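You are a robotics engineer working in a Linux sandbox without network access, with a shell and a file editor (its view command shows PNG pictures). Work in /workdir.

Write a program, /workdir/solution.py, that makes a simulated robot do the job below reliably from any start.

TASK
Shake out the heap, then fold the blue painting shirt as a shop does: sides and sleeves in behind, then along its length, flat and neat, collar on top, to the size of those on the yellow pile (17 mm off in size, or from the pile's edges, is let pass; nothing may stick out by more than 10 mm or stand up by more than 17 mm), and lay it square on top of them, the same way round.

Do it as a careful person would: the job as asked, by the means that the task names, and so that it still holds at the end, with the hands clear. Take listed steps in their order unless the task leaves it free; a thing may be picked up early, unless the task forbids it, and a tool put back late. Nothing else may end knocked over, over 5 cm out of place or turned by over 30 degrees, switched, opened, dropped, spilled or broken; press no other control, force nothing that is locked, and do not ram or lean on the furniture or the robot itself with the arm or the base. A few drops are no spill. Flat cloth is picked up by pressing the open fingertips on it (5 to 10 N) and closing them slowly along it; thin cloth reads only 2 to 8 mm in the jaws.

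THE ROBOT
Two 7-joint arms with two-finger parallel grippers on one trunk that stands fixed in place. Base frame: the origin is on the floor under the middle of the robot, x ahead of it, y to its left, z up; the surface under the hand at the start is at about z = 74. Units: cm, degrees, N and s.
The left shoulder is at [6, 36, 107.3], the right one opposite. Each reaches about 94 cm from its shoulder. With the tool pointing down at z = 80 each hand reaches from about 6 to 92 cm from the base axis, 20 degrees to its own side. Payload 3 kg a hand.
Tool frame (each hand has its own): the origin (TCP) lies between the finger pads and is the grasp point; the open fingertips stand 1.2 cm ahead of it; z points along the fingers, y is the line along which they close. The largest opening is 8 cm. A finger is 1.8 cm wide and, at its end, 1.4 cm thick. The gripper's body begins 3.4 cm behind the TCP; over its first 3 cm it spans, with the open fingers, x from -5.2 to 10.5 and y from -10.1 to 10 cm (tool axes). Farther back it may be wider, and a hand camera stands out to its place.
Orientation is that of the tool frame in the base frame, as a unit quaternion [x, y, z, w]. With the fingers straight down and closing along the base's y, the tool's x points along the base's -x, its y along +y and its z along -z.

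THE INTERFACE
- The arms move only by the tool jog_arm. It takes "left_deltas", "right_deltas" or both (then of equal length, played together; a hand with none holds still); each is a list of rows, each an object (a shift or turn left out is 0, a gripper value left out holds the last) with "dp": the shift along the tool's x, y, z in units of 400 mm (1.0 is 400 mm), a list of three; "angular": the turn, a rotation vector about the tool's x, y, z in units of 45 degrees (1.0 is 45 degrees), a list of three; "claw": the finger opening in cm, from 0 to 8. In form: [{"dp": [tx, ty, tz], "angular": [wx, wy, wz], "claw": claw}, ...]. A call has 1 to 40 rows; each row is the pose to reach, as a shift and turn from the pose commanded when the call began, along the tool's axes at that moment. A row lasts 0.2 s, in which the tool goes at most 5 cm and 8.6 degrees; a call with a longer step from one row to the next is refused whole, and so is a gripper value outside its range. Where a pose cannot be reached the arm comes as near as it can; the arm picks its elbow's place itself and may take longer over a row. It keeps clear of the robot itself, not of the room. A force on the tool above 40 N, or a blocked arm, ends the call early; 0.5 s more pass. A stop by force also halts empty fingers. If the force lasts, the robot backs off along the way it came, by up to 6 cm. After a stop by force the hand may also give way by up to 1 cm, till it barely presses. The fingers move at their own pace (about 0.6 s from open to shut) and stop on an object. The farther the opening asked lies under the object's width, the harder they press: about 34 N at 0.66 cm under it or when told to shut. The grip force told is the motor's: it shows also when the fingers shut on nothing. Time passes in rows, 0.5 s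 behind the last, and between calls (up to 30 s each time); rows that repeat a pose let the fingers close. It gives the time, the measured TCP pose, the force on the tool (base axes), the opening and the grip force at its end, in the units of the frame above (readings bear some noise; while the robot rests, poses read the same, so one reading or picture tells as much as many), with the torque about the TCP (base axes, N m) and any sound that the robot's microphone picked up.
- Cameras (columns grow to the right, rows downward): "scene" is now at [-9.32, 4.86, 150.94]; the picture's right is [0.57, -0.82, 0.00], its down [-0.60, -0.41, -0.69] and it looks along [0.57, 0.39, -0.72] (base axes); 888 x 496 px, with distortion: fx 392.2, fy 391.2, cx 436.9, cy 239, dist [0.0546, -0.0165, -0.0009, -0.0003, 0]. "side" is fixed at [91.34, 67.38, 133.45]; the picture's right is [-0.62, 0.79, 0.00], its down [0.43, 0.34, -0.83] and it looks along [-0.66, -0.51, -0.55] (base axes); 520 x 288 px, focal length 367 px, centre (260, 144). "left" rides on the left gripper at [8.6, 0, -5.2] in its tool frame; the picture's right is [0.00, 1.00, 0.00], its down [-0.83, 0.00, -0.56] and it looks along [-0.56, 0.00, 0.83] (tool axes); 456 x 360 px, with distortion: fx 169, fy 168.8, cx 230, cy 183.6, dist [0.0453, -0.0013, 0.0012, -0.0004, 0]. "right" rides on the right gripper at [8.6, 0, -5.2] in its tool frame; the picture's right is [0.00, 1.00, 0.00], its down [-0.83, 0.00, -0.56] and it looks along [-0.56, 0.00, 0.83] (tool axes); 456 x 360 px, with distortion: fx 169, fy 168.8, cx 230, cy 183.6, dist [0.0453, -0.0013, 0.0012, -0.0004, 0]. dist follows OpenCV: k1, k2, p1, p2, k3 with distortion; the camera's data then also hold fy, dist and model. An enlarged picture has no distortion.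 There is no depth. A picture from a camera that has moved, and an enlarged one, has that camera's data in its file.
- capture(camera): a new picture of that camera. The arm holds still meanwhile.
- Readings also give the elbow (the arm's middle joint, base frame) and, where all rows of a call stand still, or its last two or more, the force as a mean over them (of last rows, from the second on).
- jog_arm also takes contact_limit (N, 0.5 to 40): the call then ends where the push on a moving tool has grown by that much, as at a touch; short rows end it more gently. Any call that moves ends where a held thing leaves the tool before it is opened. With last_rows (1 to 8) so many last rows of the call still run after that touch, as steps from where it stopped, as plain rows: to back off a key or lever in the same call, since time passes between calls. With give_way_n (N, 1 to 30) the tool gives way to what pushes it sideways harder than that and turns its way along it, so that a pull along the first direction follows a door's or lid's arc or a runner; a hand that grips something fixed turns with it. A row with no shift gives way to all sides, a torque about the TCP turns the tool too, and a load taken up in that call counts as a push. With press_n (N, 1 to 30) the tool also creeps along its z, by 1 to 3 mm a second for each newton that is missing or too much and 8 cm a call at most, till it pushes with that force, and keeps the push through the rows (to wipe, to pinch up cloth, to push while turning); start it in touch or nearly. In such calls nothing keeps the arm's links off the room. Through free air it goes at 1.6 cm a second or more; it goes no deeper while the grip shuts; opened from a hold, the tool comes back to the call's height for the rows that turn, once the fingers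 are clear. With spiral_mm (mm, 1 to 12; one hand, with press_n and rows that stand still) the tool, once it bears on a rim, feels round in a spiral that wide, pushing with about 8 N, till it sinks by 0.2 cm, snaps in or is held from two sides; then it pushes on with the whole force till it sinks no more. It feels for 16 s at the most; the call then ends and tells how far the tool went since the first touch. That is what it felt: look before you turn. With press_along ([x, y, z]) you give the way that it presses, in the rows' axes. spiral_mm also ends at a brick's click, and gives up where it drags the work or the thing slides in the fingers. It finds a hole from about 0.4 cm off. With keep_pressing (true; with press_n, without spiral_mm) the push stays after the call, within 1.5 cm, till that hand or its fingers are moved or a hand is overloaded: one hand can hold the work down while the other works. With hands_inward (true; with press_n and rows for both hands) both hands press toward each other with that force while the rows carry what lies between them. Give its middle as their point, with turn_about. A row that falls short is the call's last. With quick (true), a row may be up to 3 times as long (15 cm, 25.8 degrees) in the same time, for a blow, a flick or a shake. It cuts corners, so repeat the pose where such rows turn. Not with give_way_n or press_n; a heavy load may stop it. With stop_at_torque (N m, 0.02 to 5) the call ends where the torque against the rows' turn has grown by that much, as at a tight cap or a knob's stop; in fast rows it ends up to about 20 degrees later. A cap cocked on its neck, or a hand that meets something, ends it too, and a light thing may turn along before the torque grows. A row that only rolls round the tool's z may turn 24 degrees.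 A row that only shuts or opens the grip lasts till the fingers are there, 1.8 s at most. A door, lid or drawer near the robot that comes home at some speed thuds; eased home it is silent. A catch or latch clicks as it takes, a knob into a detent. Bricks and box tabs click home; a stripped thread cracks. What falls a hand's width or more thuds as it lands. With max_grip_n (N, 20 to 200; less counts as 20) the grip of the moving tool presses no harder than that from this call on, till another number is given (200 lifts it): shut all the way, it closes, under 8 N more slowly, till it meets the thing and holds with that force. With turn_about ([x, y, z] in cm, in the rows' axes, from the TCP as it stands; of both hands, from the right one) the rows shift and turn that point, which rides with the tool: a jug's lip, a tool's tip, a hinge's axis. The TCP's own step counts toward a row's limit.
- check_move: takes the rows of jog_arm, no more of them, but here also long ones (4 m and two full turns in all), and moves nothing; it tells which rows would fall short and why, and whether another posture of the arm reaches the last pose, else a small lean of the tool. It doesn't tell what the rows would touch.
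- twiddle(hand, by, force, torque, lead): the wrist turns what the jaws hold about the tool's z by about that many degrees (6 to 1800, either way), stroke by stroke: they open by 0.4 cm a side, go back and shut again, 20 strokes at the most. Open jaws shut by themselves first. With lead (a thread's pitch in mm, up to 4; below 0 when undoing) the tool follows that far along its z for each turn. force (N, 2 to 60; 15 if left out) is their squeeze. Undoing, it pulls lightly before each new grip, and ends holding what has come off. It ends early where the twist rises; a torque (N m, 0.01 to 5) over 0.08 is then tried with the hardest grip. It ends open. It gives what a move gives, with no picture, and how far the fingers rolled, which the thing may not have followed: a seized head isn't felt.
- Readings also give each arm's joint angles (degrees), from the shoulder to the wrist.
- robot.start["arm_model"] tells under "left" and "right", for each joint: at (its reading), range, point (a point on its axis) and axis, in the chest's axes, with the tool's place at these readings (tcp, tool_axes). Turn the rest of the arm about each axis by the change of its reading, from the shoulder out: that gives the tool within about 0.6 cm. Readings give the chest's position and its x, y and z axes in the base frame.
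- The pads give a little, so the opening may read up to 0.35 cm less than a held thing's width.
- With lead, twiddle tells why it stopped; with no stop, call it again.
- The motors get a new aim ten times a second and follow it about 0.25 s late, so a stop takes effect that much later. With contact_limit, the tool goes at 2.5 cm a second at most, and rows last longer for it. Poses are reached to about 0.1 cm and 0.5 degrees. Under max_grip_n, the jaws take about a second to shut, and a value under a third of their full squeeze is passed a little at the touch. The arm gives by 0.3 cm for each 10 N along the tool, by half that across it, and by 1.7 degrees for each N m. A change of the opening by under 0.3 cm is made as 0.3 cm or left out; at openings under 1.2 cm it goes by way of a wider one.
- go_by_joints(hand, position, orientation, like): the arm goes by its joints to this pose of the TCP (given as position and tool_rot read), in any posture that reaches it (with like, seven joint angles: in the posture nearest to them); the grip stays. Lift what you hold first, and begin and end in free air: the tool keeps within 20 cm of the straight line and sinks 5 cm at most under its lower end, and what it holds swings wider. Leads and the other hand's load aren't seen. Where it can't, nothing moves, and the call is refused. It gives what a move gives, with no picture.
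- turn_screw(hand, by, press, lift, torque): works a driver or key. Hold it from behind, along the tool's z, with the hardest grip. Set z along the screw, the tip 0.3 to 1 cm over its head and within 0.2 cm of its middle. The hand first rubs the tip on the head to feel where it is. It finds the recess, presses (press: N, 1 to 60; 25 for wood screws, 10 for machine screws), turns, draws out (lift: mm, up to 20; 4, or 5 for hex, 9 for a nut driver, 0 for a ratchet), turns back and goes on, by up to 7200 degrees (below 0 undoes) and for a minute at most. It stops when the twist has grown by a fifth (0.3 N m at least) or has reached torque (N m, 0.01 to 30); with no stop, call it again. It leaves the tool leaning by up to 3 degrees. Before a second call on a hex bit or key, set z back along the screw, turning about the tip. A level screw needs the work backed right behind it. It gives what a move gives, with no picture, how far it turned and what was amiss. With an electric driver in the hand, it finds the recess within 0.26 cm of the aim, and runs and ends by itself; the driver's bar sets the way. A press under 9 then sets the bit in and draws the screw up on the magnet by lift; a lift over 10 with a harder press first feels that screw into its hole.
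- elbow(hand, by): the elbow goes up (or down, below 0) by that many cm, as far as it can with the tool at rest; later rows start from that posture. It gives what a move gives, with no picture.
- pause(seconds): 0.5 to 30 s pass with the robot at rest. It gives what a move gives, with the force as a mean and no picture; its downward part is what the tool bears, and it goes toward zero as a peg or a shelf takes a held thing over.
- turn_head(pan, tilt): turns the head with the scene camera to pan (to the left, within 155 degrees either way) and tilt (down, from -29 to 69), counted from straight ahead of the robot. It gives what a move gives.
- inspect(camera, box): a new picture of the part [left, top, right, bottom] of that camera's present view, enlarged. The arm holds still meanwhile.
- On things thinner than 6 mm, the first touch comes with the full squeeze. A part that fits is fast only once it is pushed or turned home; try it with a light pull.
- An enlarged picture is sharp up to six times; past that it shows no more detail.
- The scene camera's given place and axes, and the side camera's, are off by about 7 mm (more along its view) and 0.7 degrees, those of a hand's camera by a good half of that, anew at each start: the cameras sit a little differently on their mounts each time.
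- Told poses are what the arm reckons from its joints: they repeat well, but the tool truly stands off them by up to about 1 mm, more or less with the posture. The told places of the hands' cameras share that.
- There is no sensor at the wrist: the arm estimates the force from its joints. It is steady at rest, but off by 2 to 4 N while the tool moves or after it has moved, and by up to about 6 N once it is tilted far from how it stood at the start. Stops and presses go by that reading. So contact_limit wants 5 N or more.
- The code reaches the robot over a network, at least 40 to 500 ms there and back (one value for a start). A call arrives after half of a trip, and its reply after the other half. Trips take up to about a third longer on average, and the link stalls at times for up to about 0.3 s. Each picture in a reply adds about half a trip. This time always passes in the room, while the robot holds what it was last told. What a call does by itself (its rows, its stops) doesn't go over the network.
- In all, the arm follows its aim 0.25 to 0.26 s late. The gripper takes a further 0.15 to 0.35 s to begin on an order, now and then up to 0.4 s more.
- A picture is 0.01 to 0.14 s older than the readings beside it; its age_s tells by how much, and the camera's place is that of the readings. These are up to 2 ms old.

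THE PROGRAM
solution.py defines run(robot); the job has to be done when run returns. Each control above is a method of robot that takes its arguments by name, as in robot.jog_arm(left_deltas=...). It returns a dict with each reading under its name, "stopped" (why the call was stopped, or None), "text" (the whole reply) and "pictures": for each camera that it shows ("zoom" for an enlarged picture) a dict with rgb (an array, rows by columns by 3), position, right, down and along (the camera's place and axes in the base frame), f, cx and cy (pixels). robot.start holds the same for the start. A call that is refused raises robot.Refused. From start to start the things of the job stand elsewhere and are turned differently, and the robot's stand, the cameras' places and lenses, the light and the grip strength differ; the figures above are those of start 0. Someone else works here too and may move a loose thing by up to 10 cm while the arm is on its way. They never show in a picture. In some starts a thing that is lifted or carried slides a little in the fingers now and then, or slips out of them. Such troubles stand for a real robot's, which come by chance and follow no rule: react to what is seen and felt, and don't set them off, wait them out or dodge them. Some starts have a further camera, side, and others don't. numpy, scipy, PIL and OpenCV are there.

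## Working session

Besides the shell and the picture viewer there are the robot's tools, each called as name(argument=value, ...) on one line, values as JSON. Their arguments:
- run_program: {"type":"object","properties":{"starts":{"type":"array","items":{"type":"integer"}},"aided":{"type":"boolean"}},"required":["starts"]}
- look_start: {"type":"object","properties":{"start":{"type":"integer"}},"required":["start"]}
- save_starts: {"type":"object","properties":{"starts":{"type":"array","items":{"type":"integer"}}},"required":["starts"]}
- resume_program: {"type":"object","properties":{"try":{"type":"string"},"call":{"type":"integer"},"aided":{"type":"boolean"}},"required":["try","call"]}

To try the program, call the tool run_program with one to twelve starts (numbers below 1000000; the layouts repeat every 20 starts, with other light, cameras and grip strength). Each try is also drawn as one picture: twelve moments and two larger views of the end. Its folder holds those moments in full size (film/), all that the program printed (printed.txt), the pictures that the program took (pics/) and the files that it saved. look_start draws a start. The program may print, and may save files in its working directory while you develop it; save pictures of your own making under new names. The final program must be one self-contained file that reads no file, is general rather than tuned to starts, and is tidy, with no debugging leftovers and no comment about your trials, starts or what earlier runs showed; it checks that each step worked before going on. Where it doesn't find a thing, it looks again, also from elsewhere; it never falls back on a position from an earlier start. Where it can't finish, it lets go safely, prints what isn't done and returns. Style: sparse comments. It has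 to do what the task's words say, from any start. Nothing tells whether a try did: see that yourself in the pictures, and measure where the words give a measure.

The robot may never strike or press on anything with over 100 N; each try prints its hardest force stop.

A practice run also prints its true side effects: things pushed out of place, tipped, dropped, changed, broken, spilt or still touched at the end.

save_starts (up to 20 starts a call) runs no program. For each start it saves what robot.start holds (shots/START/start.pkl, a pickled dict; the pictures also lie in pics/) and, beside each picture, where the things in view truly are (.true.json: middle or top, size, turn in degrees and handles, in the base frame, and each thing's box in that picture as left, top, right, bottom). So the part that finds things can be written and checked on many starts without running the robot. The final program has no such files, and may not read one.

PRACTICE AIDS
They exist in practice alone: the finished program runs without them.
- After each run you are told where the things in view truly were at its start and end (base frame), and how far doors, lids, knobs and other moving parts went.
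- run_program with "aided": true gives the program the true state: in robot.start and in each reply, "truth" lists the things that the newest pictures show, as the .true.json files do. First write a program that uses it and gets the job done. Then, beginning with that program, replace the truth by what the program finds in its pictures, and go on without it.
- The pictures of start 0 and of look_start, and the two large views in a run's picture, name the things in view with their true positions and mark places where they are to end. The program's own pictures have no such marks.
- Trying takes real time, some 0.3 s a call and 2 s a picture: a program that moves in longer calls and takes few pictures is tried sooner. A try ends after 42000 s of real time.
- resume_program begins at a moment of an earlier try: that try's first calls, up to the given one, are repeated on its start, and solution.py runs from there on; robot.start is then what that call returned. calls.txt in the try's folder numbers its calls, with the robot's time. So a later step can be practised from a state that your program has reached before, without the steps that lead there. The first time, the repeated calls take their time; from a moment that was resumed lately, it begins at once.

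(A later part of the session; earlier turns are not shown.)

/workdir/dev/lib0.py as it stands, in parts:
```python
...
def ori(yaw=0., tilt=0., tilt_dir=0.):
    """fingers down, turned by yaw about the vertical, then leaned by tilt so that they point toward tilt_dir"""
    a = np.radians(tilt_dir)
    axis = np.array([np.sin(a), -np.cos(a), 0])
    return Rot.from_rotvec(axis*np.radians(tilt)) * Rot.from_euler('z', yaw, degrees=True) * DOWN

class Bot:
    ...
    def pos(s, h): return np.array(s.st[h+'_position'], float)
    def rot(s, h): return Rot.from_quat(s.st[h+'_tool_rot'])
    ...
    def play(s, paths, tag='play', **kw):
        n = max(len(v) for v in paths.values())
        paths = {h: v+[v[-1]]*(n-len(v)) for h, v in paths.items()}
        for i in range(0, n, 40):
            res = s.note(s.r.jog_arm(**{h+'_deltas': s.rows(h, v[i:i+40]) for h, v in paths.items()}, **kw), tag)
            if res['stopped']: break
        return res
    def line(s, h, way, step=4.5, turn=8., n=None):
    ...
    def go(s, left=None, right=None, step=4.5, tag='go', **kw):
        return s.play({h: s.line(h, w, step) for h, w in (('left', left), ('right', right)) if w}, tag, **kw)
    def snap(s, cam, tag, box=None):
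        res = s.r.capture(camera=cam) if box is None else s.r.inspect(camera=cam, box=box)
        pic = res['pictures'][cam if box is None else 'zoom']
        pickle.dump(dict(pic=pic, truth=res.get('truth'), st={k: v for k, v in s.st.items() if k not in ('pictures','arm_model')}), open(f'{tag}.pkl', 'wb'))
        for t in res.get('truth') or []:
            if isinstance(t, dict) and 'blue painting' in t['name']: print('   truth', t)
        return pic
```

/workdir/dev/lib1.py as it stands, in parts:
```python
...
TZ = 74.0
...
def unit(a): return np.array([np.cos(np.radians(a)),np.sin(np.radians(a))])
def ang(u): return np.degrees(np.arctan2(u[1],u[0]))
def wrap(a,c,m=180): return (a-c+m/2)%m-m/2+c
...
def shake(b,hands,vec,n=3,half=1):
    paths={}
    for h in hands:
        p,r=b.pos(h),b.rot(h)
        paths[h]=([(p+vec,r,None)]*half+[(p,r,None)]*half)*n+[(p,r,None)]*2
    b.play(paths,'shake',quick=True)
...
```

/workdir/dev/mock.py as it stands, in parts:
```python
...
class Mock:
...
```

View /workdir/dev/v.jpg

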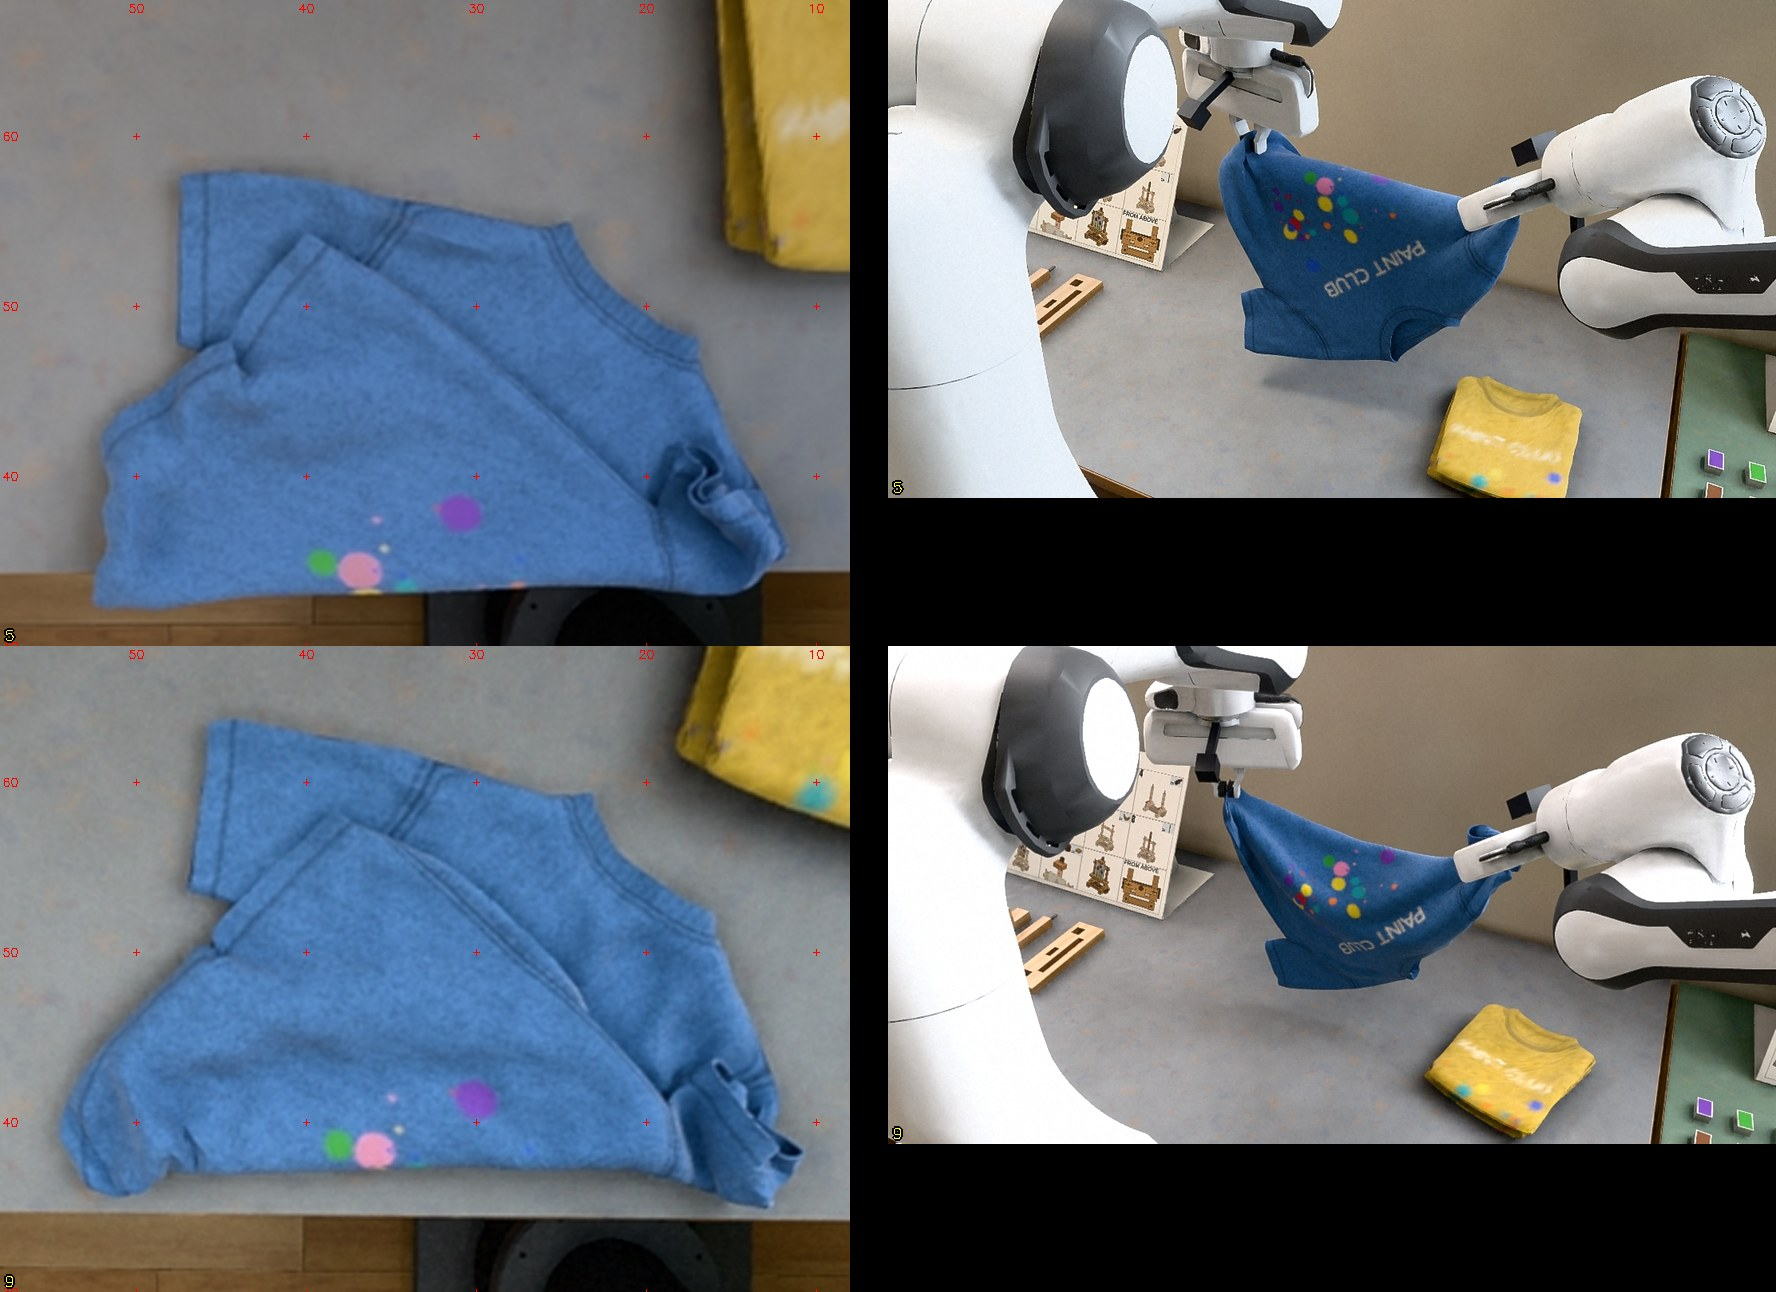

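```bash
cd /workdir/dev; python3 - <<'EOF'
s=open('lib0.py').read()
s=s.replace("DOWN =","""_log=[]
def print(*a,**k):
    with open('log.txt','a') as f: f.write(' '.join(str(x) for x in a)+'\\n')
DOWN =""",1)
s=s.replace("print('   truth', t)","print('   truth',tag,t['own_corners'],t['neck'],t['top_z'],t['lies_open']); s.truth=t")
open('lib0.py','w').write(s)
EOF
cat > lib2.py <<'EOF'
def rot2(v,a):
    a=np.radians(a); return np.array([v[0]*np.cos(a)-v[1]*np.sin(a),v[0]*np.sin(a)+v[1]*np.cos(a)])
def tipdrop(r,w=0):
    m=r.as_matrix()[2]; return -m[2]*1.2+abs(m[0])*.9+abs(m[1])*(w/2+1.4)
def pinch2(b,grips,w=5,force=7,ztop=TZ+.35,tag='pinch',over=8):
    way={}
    for h,(xy,r) in grips.items():
        p=np.r_[xy-r.apply([0,0,.9])[:2],ztop+tipdrop(r,w)]
        way[h]=[(p+[0,0,over],r,w),(p+[0,0,.6],r,w)]
    b.go(**way,tag=tag+' down')
    along=r.inv().apply([0,0,-1]).tolist()
    b.play({h:[(b.pos(h),b.rot(h),None)]*4+[(b.pos(h),b.rot(h),0)] for h in grips},tag+' shut',press_n=force,press_along=along)
def look(b,xy,tag,yaw=0,h=44,box=(90,10,370,231)):
    r=ori(yaw,19,180+yaw)
    p=np.r_[xy,TZ+h]-r.apply([8.6,0,-5.2])
    q=b.pos('left')
    b.go(left=[(np.r_[q[:2],max(q[2],88)],None,8),(p,r,8)],tag='look')
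    return b.snap('left',tag,list(box))
def fold(b,src,dst,yaw,height,tag,w=5,endtilt=0,low=.6,yaw2=None,opn=5):
    r=ori(yaw); pinch2(b,{'left':(src,r)},w,tag=tag)
    b.snap('left',tag+'_g')
    p0=b.pos('left'); d=np.r_[dst-src,0]; n=max(6,int(np.linalg.norm(d)/2))
    yaw2=yaw if yaw2 is None else yaw2
    path=[]
    for t in np.arange(1,n+1)/n:
        rr=ori(yaw+(yaw2-yaw)*t,endtilt*t,ang(-d))
        path.append((p0+d*(1-np.cos(np.pi*t))/2+[0,0,height*np.sin(np.pi*t)+low*t+(tipdrop(rr,1)-1.2)],rr,None))
    b.play({'left':path},tag+' arc')
    b.snap('left',tag+'_h')
    p,rr=b.pos('left'),b.rot('left')
    b.play({'left':[(p+[0,0,tipdrop(rr,opn)-tipdrop(rr,1)],rr,opn)]*(3 if endtilt else 1)+[(p+[0,0,4],rr,None),(p+[0,0,8],rr,None)]},tag+' open')
    b.snap('left',tag+'_o')
EOF
cat > r1.py <<'EOF'
def run(robot):
    b=Bot(robot)
    pl,pr=np.array([60.2,29.0]),np.array([46.5,14.9]); a=ang(pl-pr)
    rl,rr=ori(a-180,25,a+180),ori(a,25,a)
    b.go(left=[((58,42,100),ori(-70))])
    pinch2(b,{'left':(pl,rl),'right':(pr,rr)},over=12)
    b.snap('left','gl'); b.snap('right','gr')
    W=np.linalg.norm((b.pos('left')-b.pos('right'))[:2])-1.2
    def hold(pr,z,a,tr,tl=25):
        return dict(right=(np.r_[pr,z],ori(a,tr,a)),left=(np.r_[np.array(pr)+unit(a)*W,z],ori(a-180,tl,a+180)))
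    def both(*hs,n=8,**kw):
        b.play({h:b.line(h,[x[h] for x in hs],n=n) for h in ('left','right')},'both',**kw)
    both(hold(pr+[0,6],100,a+5,30),hold((58,26),122,68,45))
    shake(b,['left','right'],np.array([0,0,-10.]),2,1)
    b.snap('scene','hang',[250,20,650,300])
    both(hold((71,25),119,68,62),n=6)
    both(hold((54,32),97,68,45),hold((37,39),76.6,68,28),n=8)
    b.snap('scene','laid',[250,120,650,400])
    b.play({h:[(b.pos(h),b.rot(h),5),(b.pos(h)+[0,0,4],b.rot(h),5),(b.pos(h)+[0,0,8],b.rot(h),5)] for h in ('left','right')},'open')
    b.go(right=[((37,30,95),None,8),((35,-10,108),ori(40),8)],left=[(b.pos('left')+[0,0,12],None,8),((55,50,105),ori(-40),8)])
    look(b,(57,45),'flat')
    b.snap('left','flatw')
    for side in (1,-1):
        T=b.truth; C=np.array(T['own_corners'])[:,:2]; neck=np.array(T['neck'][:2])
        if side==1:
            d=(C[0]+C[1])/2-neck; d/=np.linalg.norm(d); u=rot2(d,90); N=neck; C0=C
        tip=max(C0[2:],key=lambda p:side*(p-N)@u); hem=max(C0[:2],key=lambda p:side*(p-N)@u)
        mirror=lambda p:p-2*((p-N)@u-side*9.2)*u
        yaw=wrap(ang(d),0)
        s1=tip+d*2.5-side*u*2.2
        s2=hem-d*2.5-side*u*.2
        fold(b,s1,mirror(s1)+side*u*1.0,yaw,10,f'sl{side}',low=.8,endtilt=0 if side==1 else 30)
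        fold(b,s2,mirror(s2)+side*u*.5,yaw,4,f'hm{side}',w=4,endtilt=0 if side==1 else 30,opn=4)
        look(b,(57,45),f'side{side}')
    b.snap('scene','end',[250,120,650,400])
EOF
cat lib0.py lib1.py lib2.py r1.py > ../solution.py
cat > t.py <<'EOF'
from mock import *
g={}; exec(open('/workdir/solution.py').read(),g); os.makedirs('/tmp/mock',exist_ok=True); os.chdir('/tmp/mock'); g['print']=print
m=Mock(9); b=g['Bot'](m); b.go(left=[((62,42,120),g['ori'](0,25,180))],right=[((35,-15,110),g['ori'](40))]); m.start.update({k:v for k,v in b.st.items() if k!='pictures'})
g['Bot'].truth=dict(own_corners=[[73,21,74],[84,47,74],[41,22,74],[60,66,74]],neck=[40,49,74])
g['run'](m)
EOF
python3 t.py | cut -c1-170
```

```text
[go] t=2.1 real=0 stop=None l:[ 62.  42. 120.] F[0, 0, 0] w8 r:[ 35. -15. 110.] F[0, 0, 0] w8
[go] t=4.8 real=0 stop=None l:[ 58.  42. 100.] F[0, 0, 0] w8 r:[ 35. -15. 110.] F[0, 0, 0] w8
[pinch down] t=7.9 real=0 stop=None l:[60.5 29.3 76.4] F[0, 0, 0] w5.0 r:[46.2 14.6 76.4] F[0, 0, 0] w5.0
[pinch shut] t=9.6 real=0 stop=None l:[60.5 29.3 76.4] F[0, 0, 0] w0.4 r:[46.2 14.6 76.4] F[0, 0, 0] w0.4
[both] t=14.1 real=0 stop=None l:[ 65.2  43.8 122. ] F[0, 0, 0] w0.4 r:[ 58.  26. 122.] F[0, 0, 0] w0.4
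[shake] t=16.0 real=0 stop=None l:[ 65.2  43.8 122. ] F[0, 0, 0] w0.4 r:[ 58.  26. 122.] F[0, 0, 0] w0.4
   !!! SHORT {'left': (np.float64(3.0), np.float64(2.1), 5, [-18.0, 55.0, 25.0, 21.0, 3.0, 116.0, -112.0])}
[both] t=18.2 real=0 stop=None l:[ 75.7  42.4 117.5] F[0, 0, 0] w0.4 r:[ 71.  25. 119.] F[0, 0, 0] w0.4
   !!! SHORT {'left': (np.float64(28.1), np.float64(75.7), 3, [-9.0, 99.0, 18.0, 6.0, 11.0, 162.0, -111.0])}
   !!! GAP 13.7
[both] t=22.1 real=1 stop=None l:[50.1 58.4 86.8] F[0, 0, 0] w0.4 r:[37.  39.  76.6] F[0, 0, 0] w0.4
   !!! SHORT {'left': (np.float64(1.4), np.float64(8.4), 2, [-38.0, 99.0, 8.0, 6.0, 60.0, 175.0, -86.0])}
   !!! GAP 14.4
[open] t=23.7 real=1 stop=None l:[50.7 58.3 93.5] F[0, 0, 0] w5.0 r:[37.  39.  84.6] F[0, 0, 0] w5.0
   !!! SHORT {'left': (np.float64(20.4), np.float64(98.5), 17, [-41.0, 99.0, -12.0, 6.0, 65.0, 162.0, -11.0])}
   !!! GAP 12.9
[go] t=28.0 real=1 stop=None l:[51.8 60.6 87.9] F[0, 0, 0] w8.0 r:[ 35. -10. 108.] F[0, 0, 0] w8.0
   !!! SHORT {'left': (np.float64(26.9), np.float64(77.9), 11, [-23.0, 99.0, -17.0, 6.0, 46.0, 167.0, 21.0])}
[look] t=31.1 real=1 stop=None l:[53.4 49.3 85.7] F[0, 0, 0] w8.0 r:[ 35. -10. 108.] F[0, 0, 0] w8.0
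   !!! SHORT {'left': (np.float64(11.7), np.float64(74.2), 12, [-30.0, 99.0, -3.0, 6.0, 8.0, 149.0, -42.0])}
[sl1 down] t=35.4 real=1 stop=None l:[53.1 61.7 76.1] F[0, 0, 0] w5.0 r:[ 35. -10. 108.] F[0, 0, 0] w8.0
[sl1 shut] t=37.1 real=1 stop=None l:[53.1 61.7 76.1] F[0, 0, 0] w0.4 r:[ 35. -10. 108.] F[0, 0, 0] w8.0Traceback (most recent call last):
  File "/workdir/dev/t.py", line 5, in <module>
    g['run'](m)
    ~~~~~~~~^^^
  File "<string>", line 174, in run
  File "<string>", line 138, in fold
  File "<string>", line 37, in play
  File "/workdir/dev/mock.py", line 32, in jog_arm
    assert np.linalg.norm(dp-last[h][0])<=5*m and np.degrees((last[h][1].inv()*dr).magnitude())<=8.6*m,(h,i,dp,last[h][0])
           ^^^^^^^^^^^^^^^^^^^^^^^^^^^^^^^^^^^^^^^^^^^^^^^^^^^^^^^^^^^^^^^^^^^^^^^^^^^^^^^^^^^^^^^^^^^
AssertionError: ('left', 0, array([ 1.73181202, -2.21949581, -0.79556606]), array([0., 0., 0.]))
```

```bash
cd /workdir/dev; ls -la; cat lib0.py; cat lib1.py; cat lib2.py; cat r1.py
```

```text
total 2160
drwxr-xr-x 2 agent agent   4096 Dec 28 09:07 .
drwxr-xr-x 7 agent agent   4096 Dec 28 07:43 ..
-rw-r--r-- 1 agent agent   1016 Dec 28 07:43 e1.py
-rw-r--r-- 1 agent agent   2562 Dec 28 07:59 e2.py
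-rw-r--r-- 1 agent agent   2378 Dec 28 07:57 kin.py
-rw-r--r-- 1 agent agent   3131 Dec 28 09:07 lib0.py
-rw-r--r-- 1 agent agent   2733 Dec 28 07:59 lib1.py
-rw-r--r-- 1 agent agent   1640 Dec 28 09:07 lib2.py
-rw-r--r-- 1 agent agent 594795 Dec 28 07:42 m_left.jpg
-rw-r--r-- 1 agent agent 591071 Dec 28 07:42 m_right.jpg
-rw-r--r-- 1 agent agent 682546 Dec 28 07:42 m_scene.jpg
-rw-r--r-- 1 agent agent   3488 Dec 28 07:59 mock.py
-rw-r--r-- 1 agent agent   1943 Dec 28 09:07 r1.py
-rw-r--r-- 1 agent agent    429 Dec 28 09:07 t.py
-rw-r--r-- 1 agent agent 286633 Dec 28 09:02 v.jpg
-rw-r--r-- 1 agent agent   2133 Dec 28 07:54 vis.py
import time, pickle, os
import numpy as np
import cv2
from scipy.spatial.transform import Rotation as Rot, Slerp

_log=[]
def print(*a,**k):
    with open('log.txt','a') as f: f.write(' '.join(str(x) for x in a)+'\n')
DOWN = Rot.from_quat([0, 1, 0, 0])
def ori(yaw=0., tilt=0., tilt_dir=0.):
    """fingers down, turned by yaw about the vertical, then leaned by tilt so that they point toward tilt_dir"""
    a = np.radians(tilt_dir)
    axis = np.array([np.sin(a), -np.cos(a), 0])
    return Rot.from_rotvec(axis*np.radians(tilt)) * Rot.from_euler('z', yaw, degrees=True) * DOWN

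class Bot:
    def __init__(s, robot):
        s.r = robot; s.st = robot.start; s.n = 0; s.t0 = time.time()
    def pos(s, h): return np.array(s.st[h+'_position'], float)
    def rot(s, h): return Rot.from_quat(s.st[h+'_tool_rot'])
    def note(s, res, tag):
        if 'left_position' in res: s.st = res
        print(f"[{tag}] t={res.get('time_s')} real={time.time()-s.t0:.0f} stop={res.get('stopped')}", *[f"{h[0]}:{np.round(s.pos(h),1)} F{s.st[h+'_contact_force']} w{s.st[h+'_grip_width']}" for h in ('left','right')], flush=True)
        return res
    def rows(s, h, poses):
        p0, r0 = s.pos(h), s.rot(h)
        out = []
        for p, r, c in poses:
            row = {'dp': (r0.inv().apply(np.array(p)-p0)/40).tolist(), 'angular': ((r0.inv()*r).as_rotvec()/np.radians(45)).tolist()}
            if c is not None: row['claw'] = float(c)
            out.append(row)
        return out
    def play(s, paths, tag='play', **kw):
        n = max(len(v) for v in paths.values())
        paths = {h: v+[v[-1]]*(n-len(v)) for h, v in paths.items()}
        for i in range(0, n, 40):
            res = s.note(s.r.jog_arm(**{h+'_deltas': s.rows(h, v[i:i+40]) for h, v in paths.items()}, **kw), tag)
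            if res['stopped']: break
        return res
    def line(s, h, way, step=4.5, turn=8., n=None):
        p0, r0 = s.pos(h), s.rot(h)
        out = []
        for w in way:
            p, r, c = (list(w)+[None, None])[:3]
            p = p0 if p is None else np.array(p, float); r = r0 if r is None else r
            k = n or max(1, int(np.ceil(max(np.linalg.norm(p-p0)/step, np.degrees((r0.inv()*r).magnitude())/turn))))
            sl = Slerp([0, 1], Rot.concatenate([r0, r]))
            out += [(p0+(p-p0)*t, sl(t), c) for t in np.arange(1, k+1)/k]
            p0, r0 = p, r
        return out
    def go(s, left=None, right=None, step=4.5, tag='go', **kw):
        return s.play({h: s.line(h, w, step) for h, w in (('left', left), ('right', right)) if w}, tag, **kw)
    def snap(s, cam, tag, box=None):
        res = s.r.capture(camera=cam) if box is None else s.r.inspect(camera=cam, box=box)
        pic = res['pictures'][cam if box is None else 'zoom']
        pickle.dump(dict(pic=pic, truth=res.get('truth'), st={k: v for k, v in s.st.items() if k not in ('pictures','arm_model')}), open(f'{tag}.pkl', 'wb'))
        for t in res.get('truth') or []:
            if isinstance(t, dict) and 'blue painting' in t['name']: print('   truth',tag,t['own_corners'],t['neck'],t['top_z'],t['lies_open']); s.truth=t
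        return pic
from scipy import ndimage as ndi
TZ = 74.0
def project(pic, P):
    d = np.asarray(P,float)-np.asarray(pic['position'])
    z = d@np.asarray(pic['along']); zz=np.maximum(z,1e-3)
    x = d@np.asarray(pic['right'])/zz; y = d@np.asarray(pic['down'])/zz
    if 'dist' in pic:
        k1,k2,p1,p2,k3 = pic['dist']; r2=np.minimum(x*x+y*y,4)
        g=1+k1*r2+k2*r2**2+k3*r2**3
        x,y = x*g+2*p1*x*y+p2*(r2+2*x*x), y*g+p1*(r2+2*y*y)+2*p2*x*y
    u=pic['f']*x+pic['cx']; v=pic.get('fy',pic['f'])*y+pic['cy']
    return np.stack([np.where(z>0,u,-9),np.where(z>0,v,-9)],-1)
def rays(pic, uv):
    K=np.array([[pic['f'],0,pic['cx']],[0,pic.get('fy',pic['f']),pic['cy']],[0,0,1.]])
    n=cv2.undistortPoints(np.asarray(uv,np.float64).reshape(-1,1,2),K,np.asarray(pic.get('dist',np.zeros(5)),float)).reshape(-1,2)
    return n[:,:1]*pic['right']+n[:,1:]*pic['down']+np.asarray(pic['along'])
def blue(pic):
    im=cv2.GaussianBlur(pic['rgb'],(0,0),.7).astype(np.float32)+8
    m=(np.log(im[...,2]/im[...,0])>.45)&(im[...,2]>40)&(im[...,2]>im[...,1]*1.08)
    lab,n=ndi.label(ndi.binary_opening(m))
    if not n: return m
    return ndi.binary_fill_holes(lab==1+np.argmax(np.bincount(lab.ravel())[1:]))
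def onplane(pic,z=TZ+.4):
    v,u=np.nonzero(blue(pic)); d=rays(pic,np.c_[u,v]); d=d[d[:,2]<-.2]
    return (pic['position']+d*((z-pic['position'][2])/d[:,2:]))[:,:2]
def hang_z(pic,xy):
    v,u=np.nonzero(blue(pic)); d=rays(pic,np.c_[u,v]); o=np.asarray(pic['position'])
    t=((np.asarray(xy)-o[:2])@d[:,:2].T)/(d[:,:2]**2).sum(1)
    return np.percentile(o[2]+t*d[:,2],.1)
def tip_of(P,dirn):
    tip=P[np.argsort(P@dirn)[-3:]].mean(0)
    near=P[np.linalg.norm(P-tip,axis=1)<5]; u=near.mean(0)-tip
    return tip,u/np.linalg.norm(u)
def unit(a): return np.array([np.cos(np.radians(a)),np.sin(np.radians(a))])
def ang(u): return np.degrees(np.arctan2(u[1],u[0]))
def wrap(a,c,m=180): return (a-c+m/2)%m-m/2+c
def pinch(b,h,xy,r,w=8,force=7,tag='pinch',ztop=TZ):
    zdir=r.apply([0,0,1]); p=np.r_[xy,ztop+1.2]
    b.go(**{h:[(p+[0,0,7],r,w),(p+[0,0,.9],r,w)]},tag=tag+' down')
    here=(b.pos(h),b.rot(h))
    b.play({h:[(*here,None)]*4},tag+' press',press_n=force)
    here=(b.pos(h),b.rot(h))
    b.play({h:[(*here,0)]},tag+' shut',press_n=force)
def shake(b,hands,vec,n=3,half=1):
    paths={}
    for h in hands:
        p,r=b.pos(h),b.rot(h)
        paths[h]=([(p+vec,r,None)]*half+[(p,r,None)]*half)*n+[(p,r,None)]*2
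    b.play(paths,'shake',quick=True)
STARTS={0:46.2,1:38.43,2:39.9,3:34.91,4:37.68,5:31.67,6:32.95,7:35.01,8:34.06,9:34.41,10:37.96,11:32.43,12:38.38,13:37.32,14:34.57,15:43.36,16:44.54,17:37.64,18:34.32,19:37.22}
def start_id(robot): return min(STARTS,key=lambda k:abs(STARTS[k]-robot.start['left_position'][0]))
def rot2(v,a):
    a=np.radians(a); return np.array([v[0]*np.cos(a)-v[1]*np.sin(a),v[0]*np.sin(a)+v[1]*np.cos(a)])
def tipdrop(r,w=0):
    m=r.as_matrix()[2]; return -m[2]*1.2+abs(m[0])*.9+abs(m[1])*(w/2+1.4)
def pinch2(b,grips,w=5,force=7,ztop=TZ+.35,tag='pinch',over=8):
    way={}
    for h,(xy,r) in grips.items():
        p=np.r_[xy-r.apply([0,0,.9])[:2],ztop+tipdrop(r,w)]
        way[h]=[(p+[0,0,over],r,w),(p+[0,0,.6],r,w)]
    b.go(**way,tag=tag+' down')
    along=r.inv().apply([0,0,-1]).tolist()
    b.play({h:[(b.pos(h),b.rot(h),None)]*4+[(b.pos(h),b.rot(h),0)] for h in grips},tag+' shut',press_n=force,press_along=along)
def look(b,xy,tag,yaw=0,h=44,box=(90,10,370,231)):
    r=ori(yaw,19,180+yaw)
    p=np.r_[xy,TZ+h]-r.apply([8.6,0,-5.2])
    q=b.pos('left')
    b.go(left=[(np.r_[q[:2],max(q[2],88)],None,8),(p,r,8)],tag='look')
    return b.snap('left',tag,list(box))
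def fold(b,src,dst,yaw,height,tag,w=5,endtilt=0,low=.6,yaw2=None,opn=5):
    r=ori(yaw); pinch2(b,{'left':(src,r)},w,tag=tag)
    b.snap('left',tag+'_g')
    p0=b.pos('left'); d=np.r_[dst-src,0]; n=max(6,int(np.linalg.norm(d)/2))
    yaw2=yaw if yaw2 is None else yaw2
    path=[]
    for t in np.arange(1,n+1)/n:
        rr=ori(yaw+(yaw2-yaw)*t,endtilt*t,ang(-d))
        path.append((p0+d*(1-np.cos(np.pi*t))/2+[0,0,height*np.sin(np.pi*t)+low*t+(tipdrop(rr,1)-1.2)],rr,None))
    b.play({'left':path},tag+' arc')
    b.snap('left',tag+'_h')
    p,rr=b.pos('left'),b.rot('left')
    b.play({'left':[(p+[0,0,tipdrop(rr,opn)-tipdrop(rr,1)],rr,opn)]*(3 if endtilt else 1)+[(p+[0,0,4],rr,None),(p+[0,0,8],rr,None)]},tag+' open')
    b.snap('left',tag+'_o')
def run(robot):
    b=Bot(robot)
    pl,pr=np.array([60.2,29.0]),np.array([46.5,14.9]); a=ang(pl-pr)
    rl,rr=ori(a-180,25,a+180),ori(a,25,a)
    b.go(left=[((58,42,100),ori(-70))])
    pinch2(b,{'left':(pl,rl),'right':(pr,rr)},over=12)
    b.snap('left','gl'); b.snap('right','gr')
    W=np.linalg.norm((b.pos('left')-b.pos('right'))[:2])-1.2
    def hold(pr,z,a,tr,tl=25):
        return dict(right=(np.r_[pr,z],ori(a,tr,a)),left=(np.r_[np.array(pr)+unit(a)*W,z],ori(a-180,tl,a+180)))
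    def both(*hs,n=8,**kw):
        b.play({h:b.line(h,[x[h] for x in hs],n=n) for h in ('left','right')},'both',**kw)
    both(hold(pr+[0,6],100,a+5,30),hold((58,26),122,68,45))
    shake(b,['left','right'],np.array([0,0,-10.]),2,1)
    b.snap('scene','hang',[250,20,650,300])
    both(hold((71,25),119,68,62),n=6)
    both(hold((54,32),97,68,45),hold((37,39),76.6,68,28),n=8)
    b.snap('scene','laid',[250,120,650,400])
    b.play({h:[(b.pos(h),b.rot(h),5),(b.pos(h)+[0,0,4],b.rot(h),5),(b.pos(h)+[0,0,8],b.rot(h),5)] for h in ('left','right')},'open')
    b.go(right=[((37,30,95),None,8),((35,-10,108),ori(40),8)],left=[(b.pos('left')+[0,0,12],None,8),((55,50,105),ori(-40),8)])
    look(b,(57,45),'flat')
    b.snap('left','flatw')
    for side in (1,-1):
        T=b.truth; C=np.array(T['own_corners'])[:,:2]; neck=np.array(T['neck'][:2])
        if side==1:
            d=(C[0]+C[1])/2-neck; d/=np.linalg.norm(d); u=rot2(d,90); N=neck; C0=C
        tip=max(C0[2:],key=lambda p:side*(p-N)@u); hem=max(C0[:2],key=lambda p:side*(p-N)@u)
        mirror=lambda p:p-2*((p-N)@u-side*9.2)*u
        yaw=wrap(ang(d),0)
        s1=tip+d*2.5-side*u*2.2
        s2=hem-d*2.5-side*u*.2
        fold(b,s1,mirror(s1)+side*u*1.0,yaw,10,f'sl{side}',low=.8,endtilt=0 if side==1 else 30)
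        fold(b,s2,mirror(s2)+side*u*.5,yaw,4,f'hm{side}',w=4,endtilt=0 if side==1 else 30,opn=4)
        look(b,(57,45),f'side{side}')
    b.snap('scene','end',[250,120,650,400])
```

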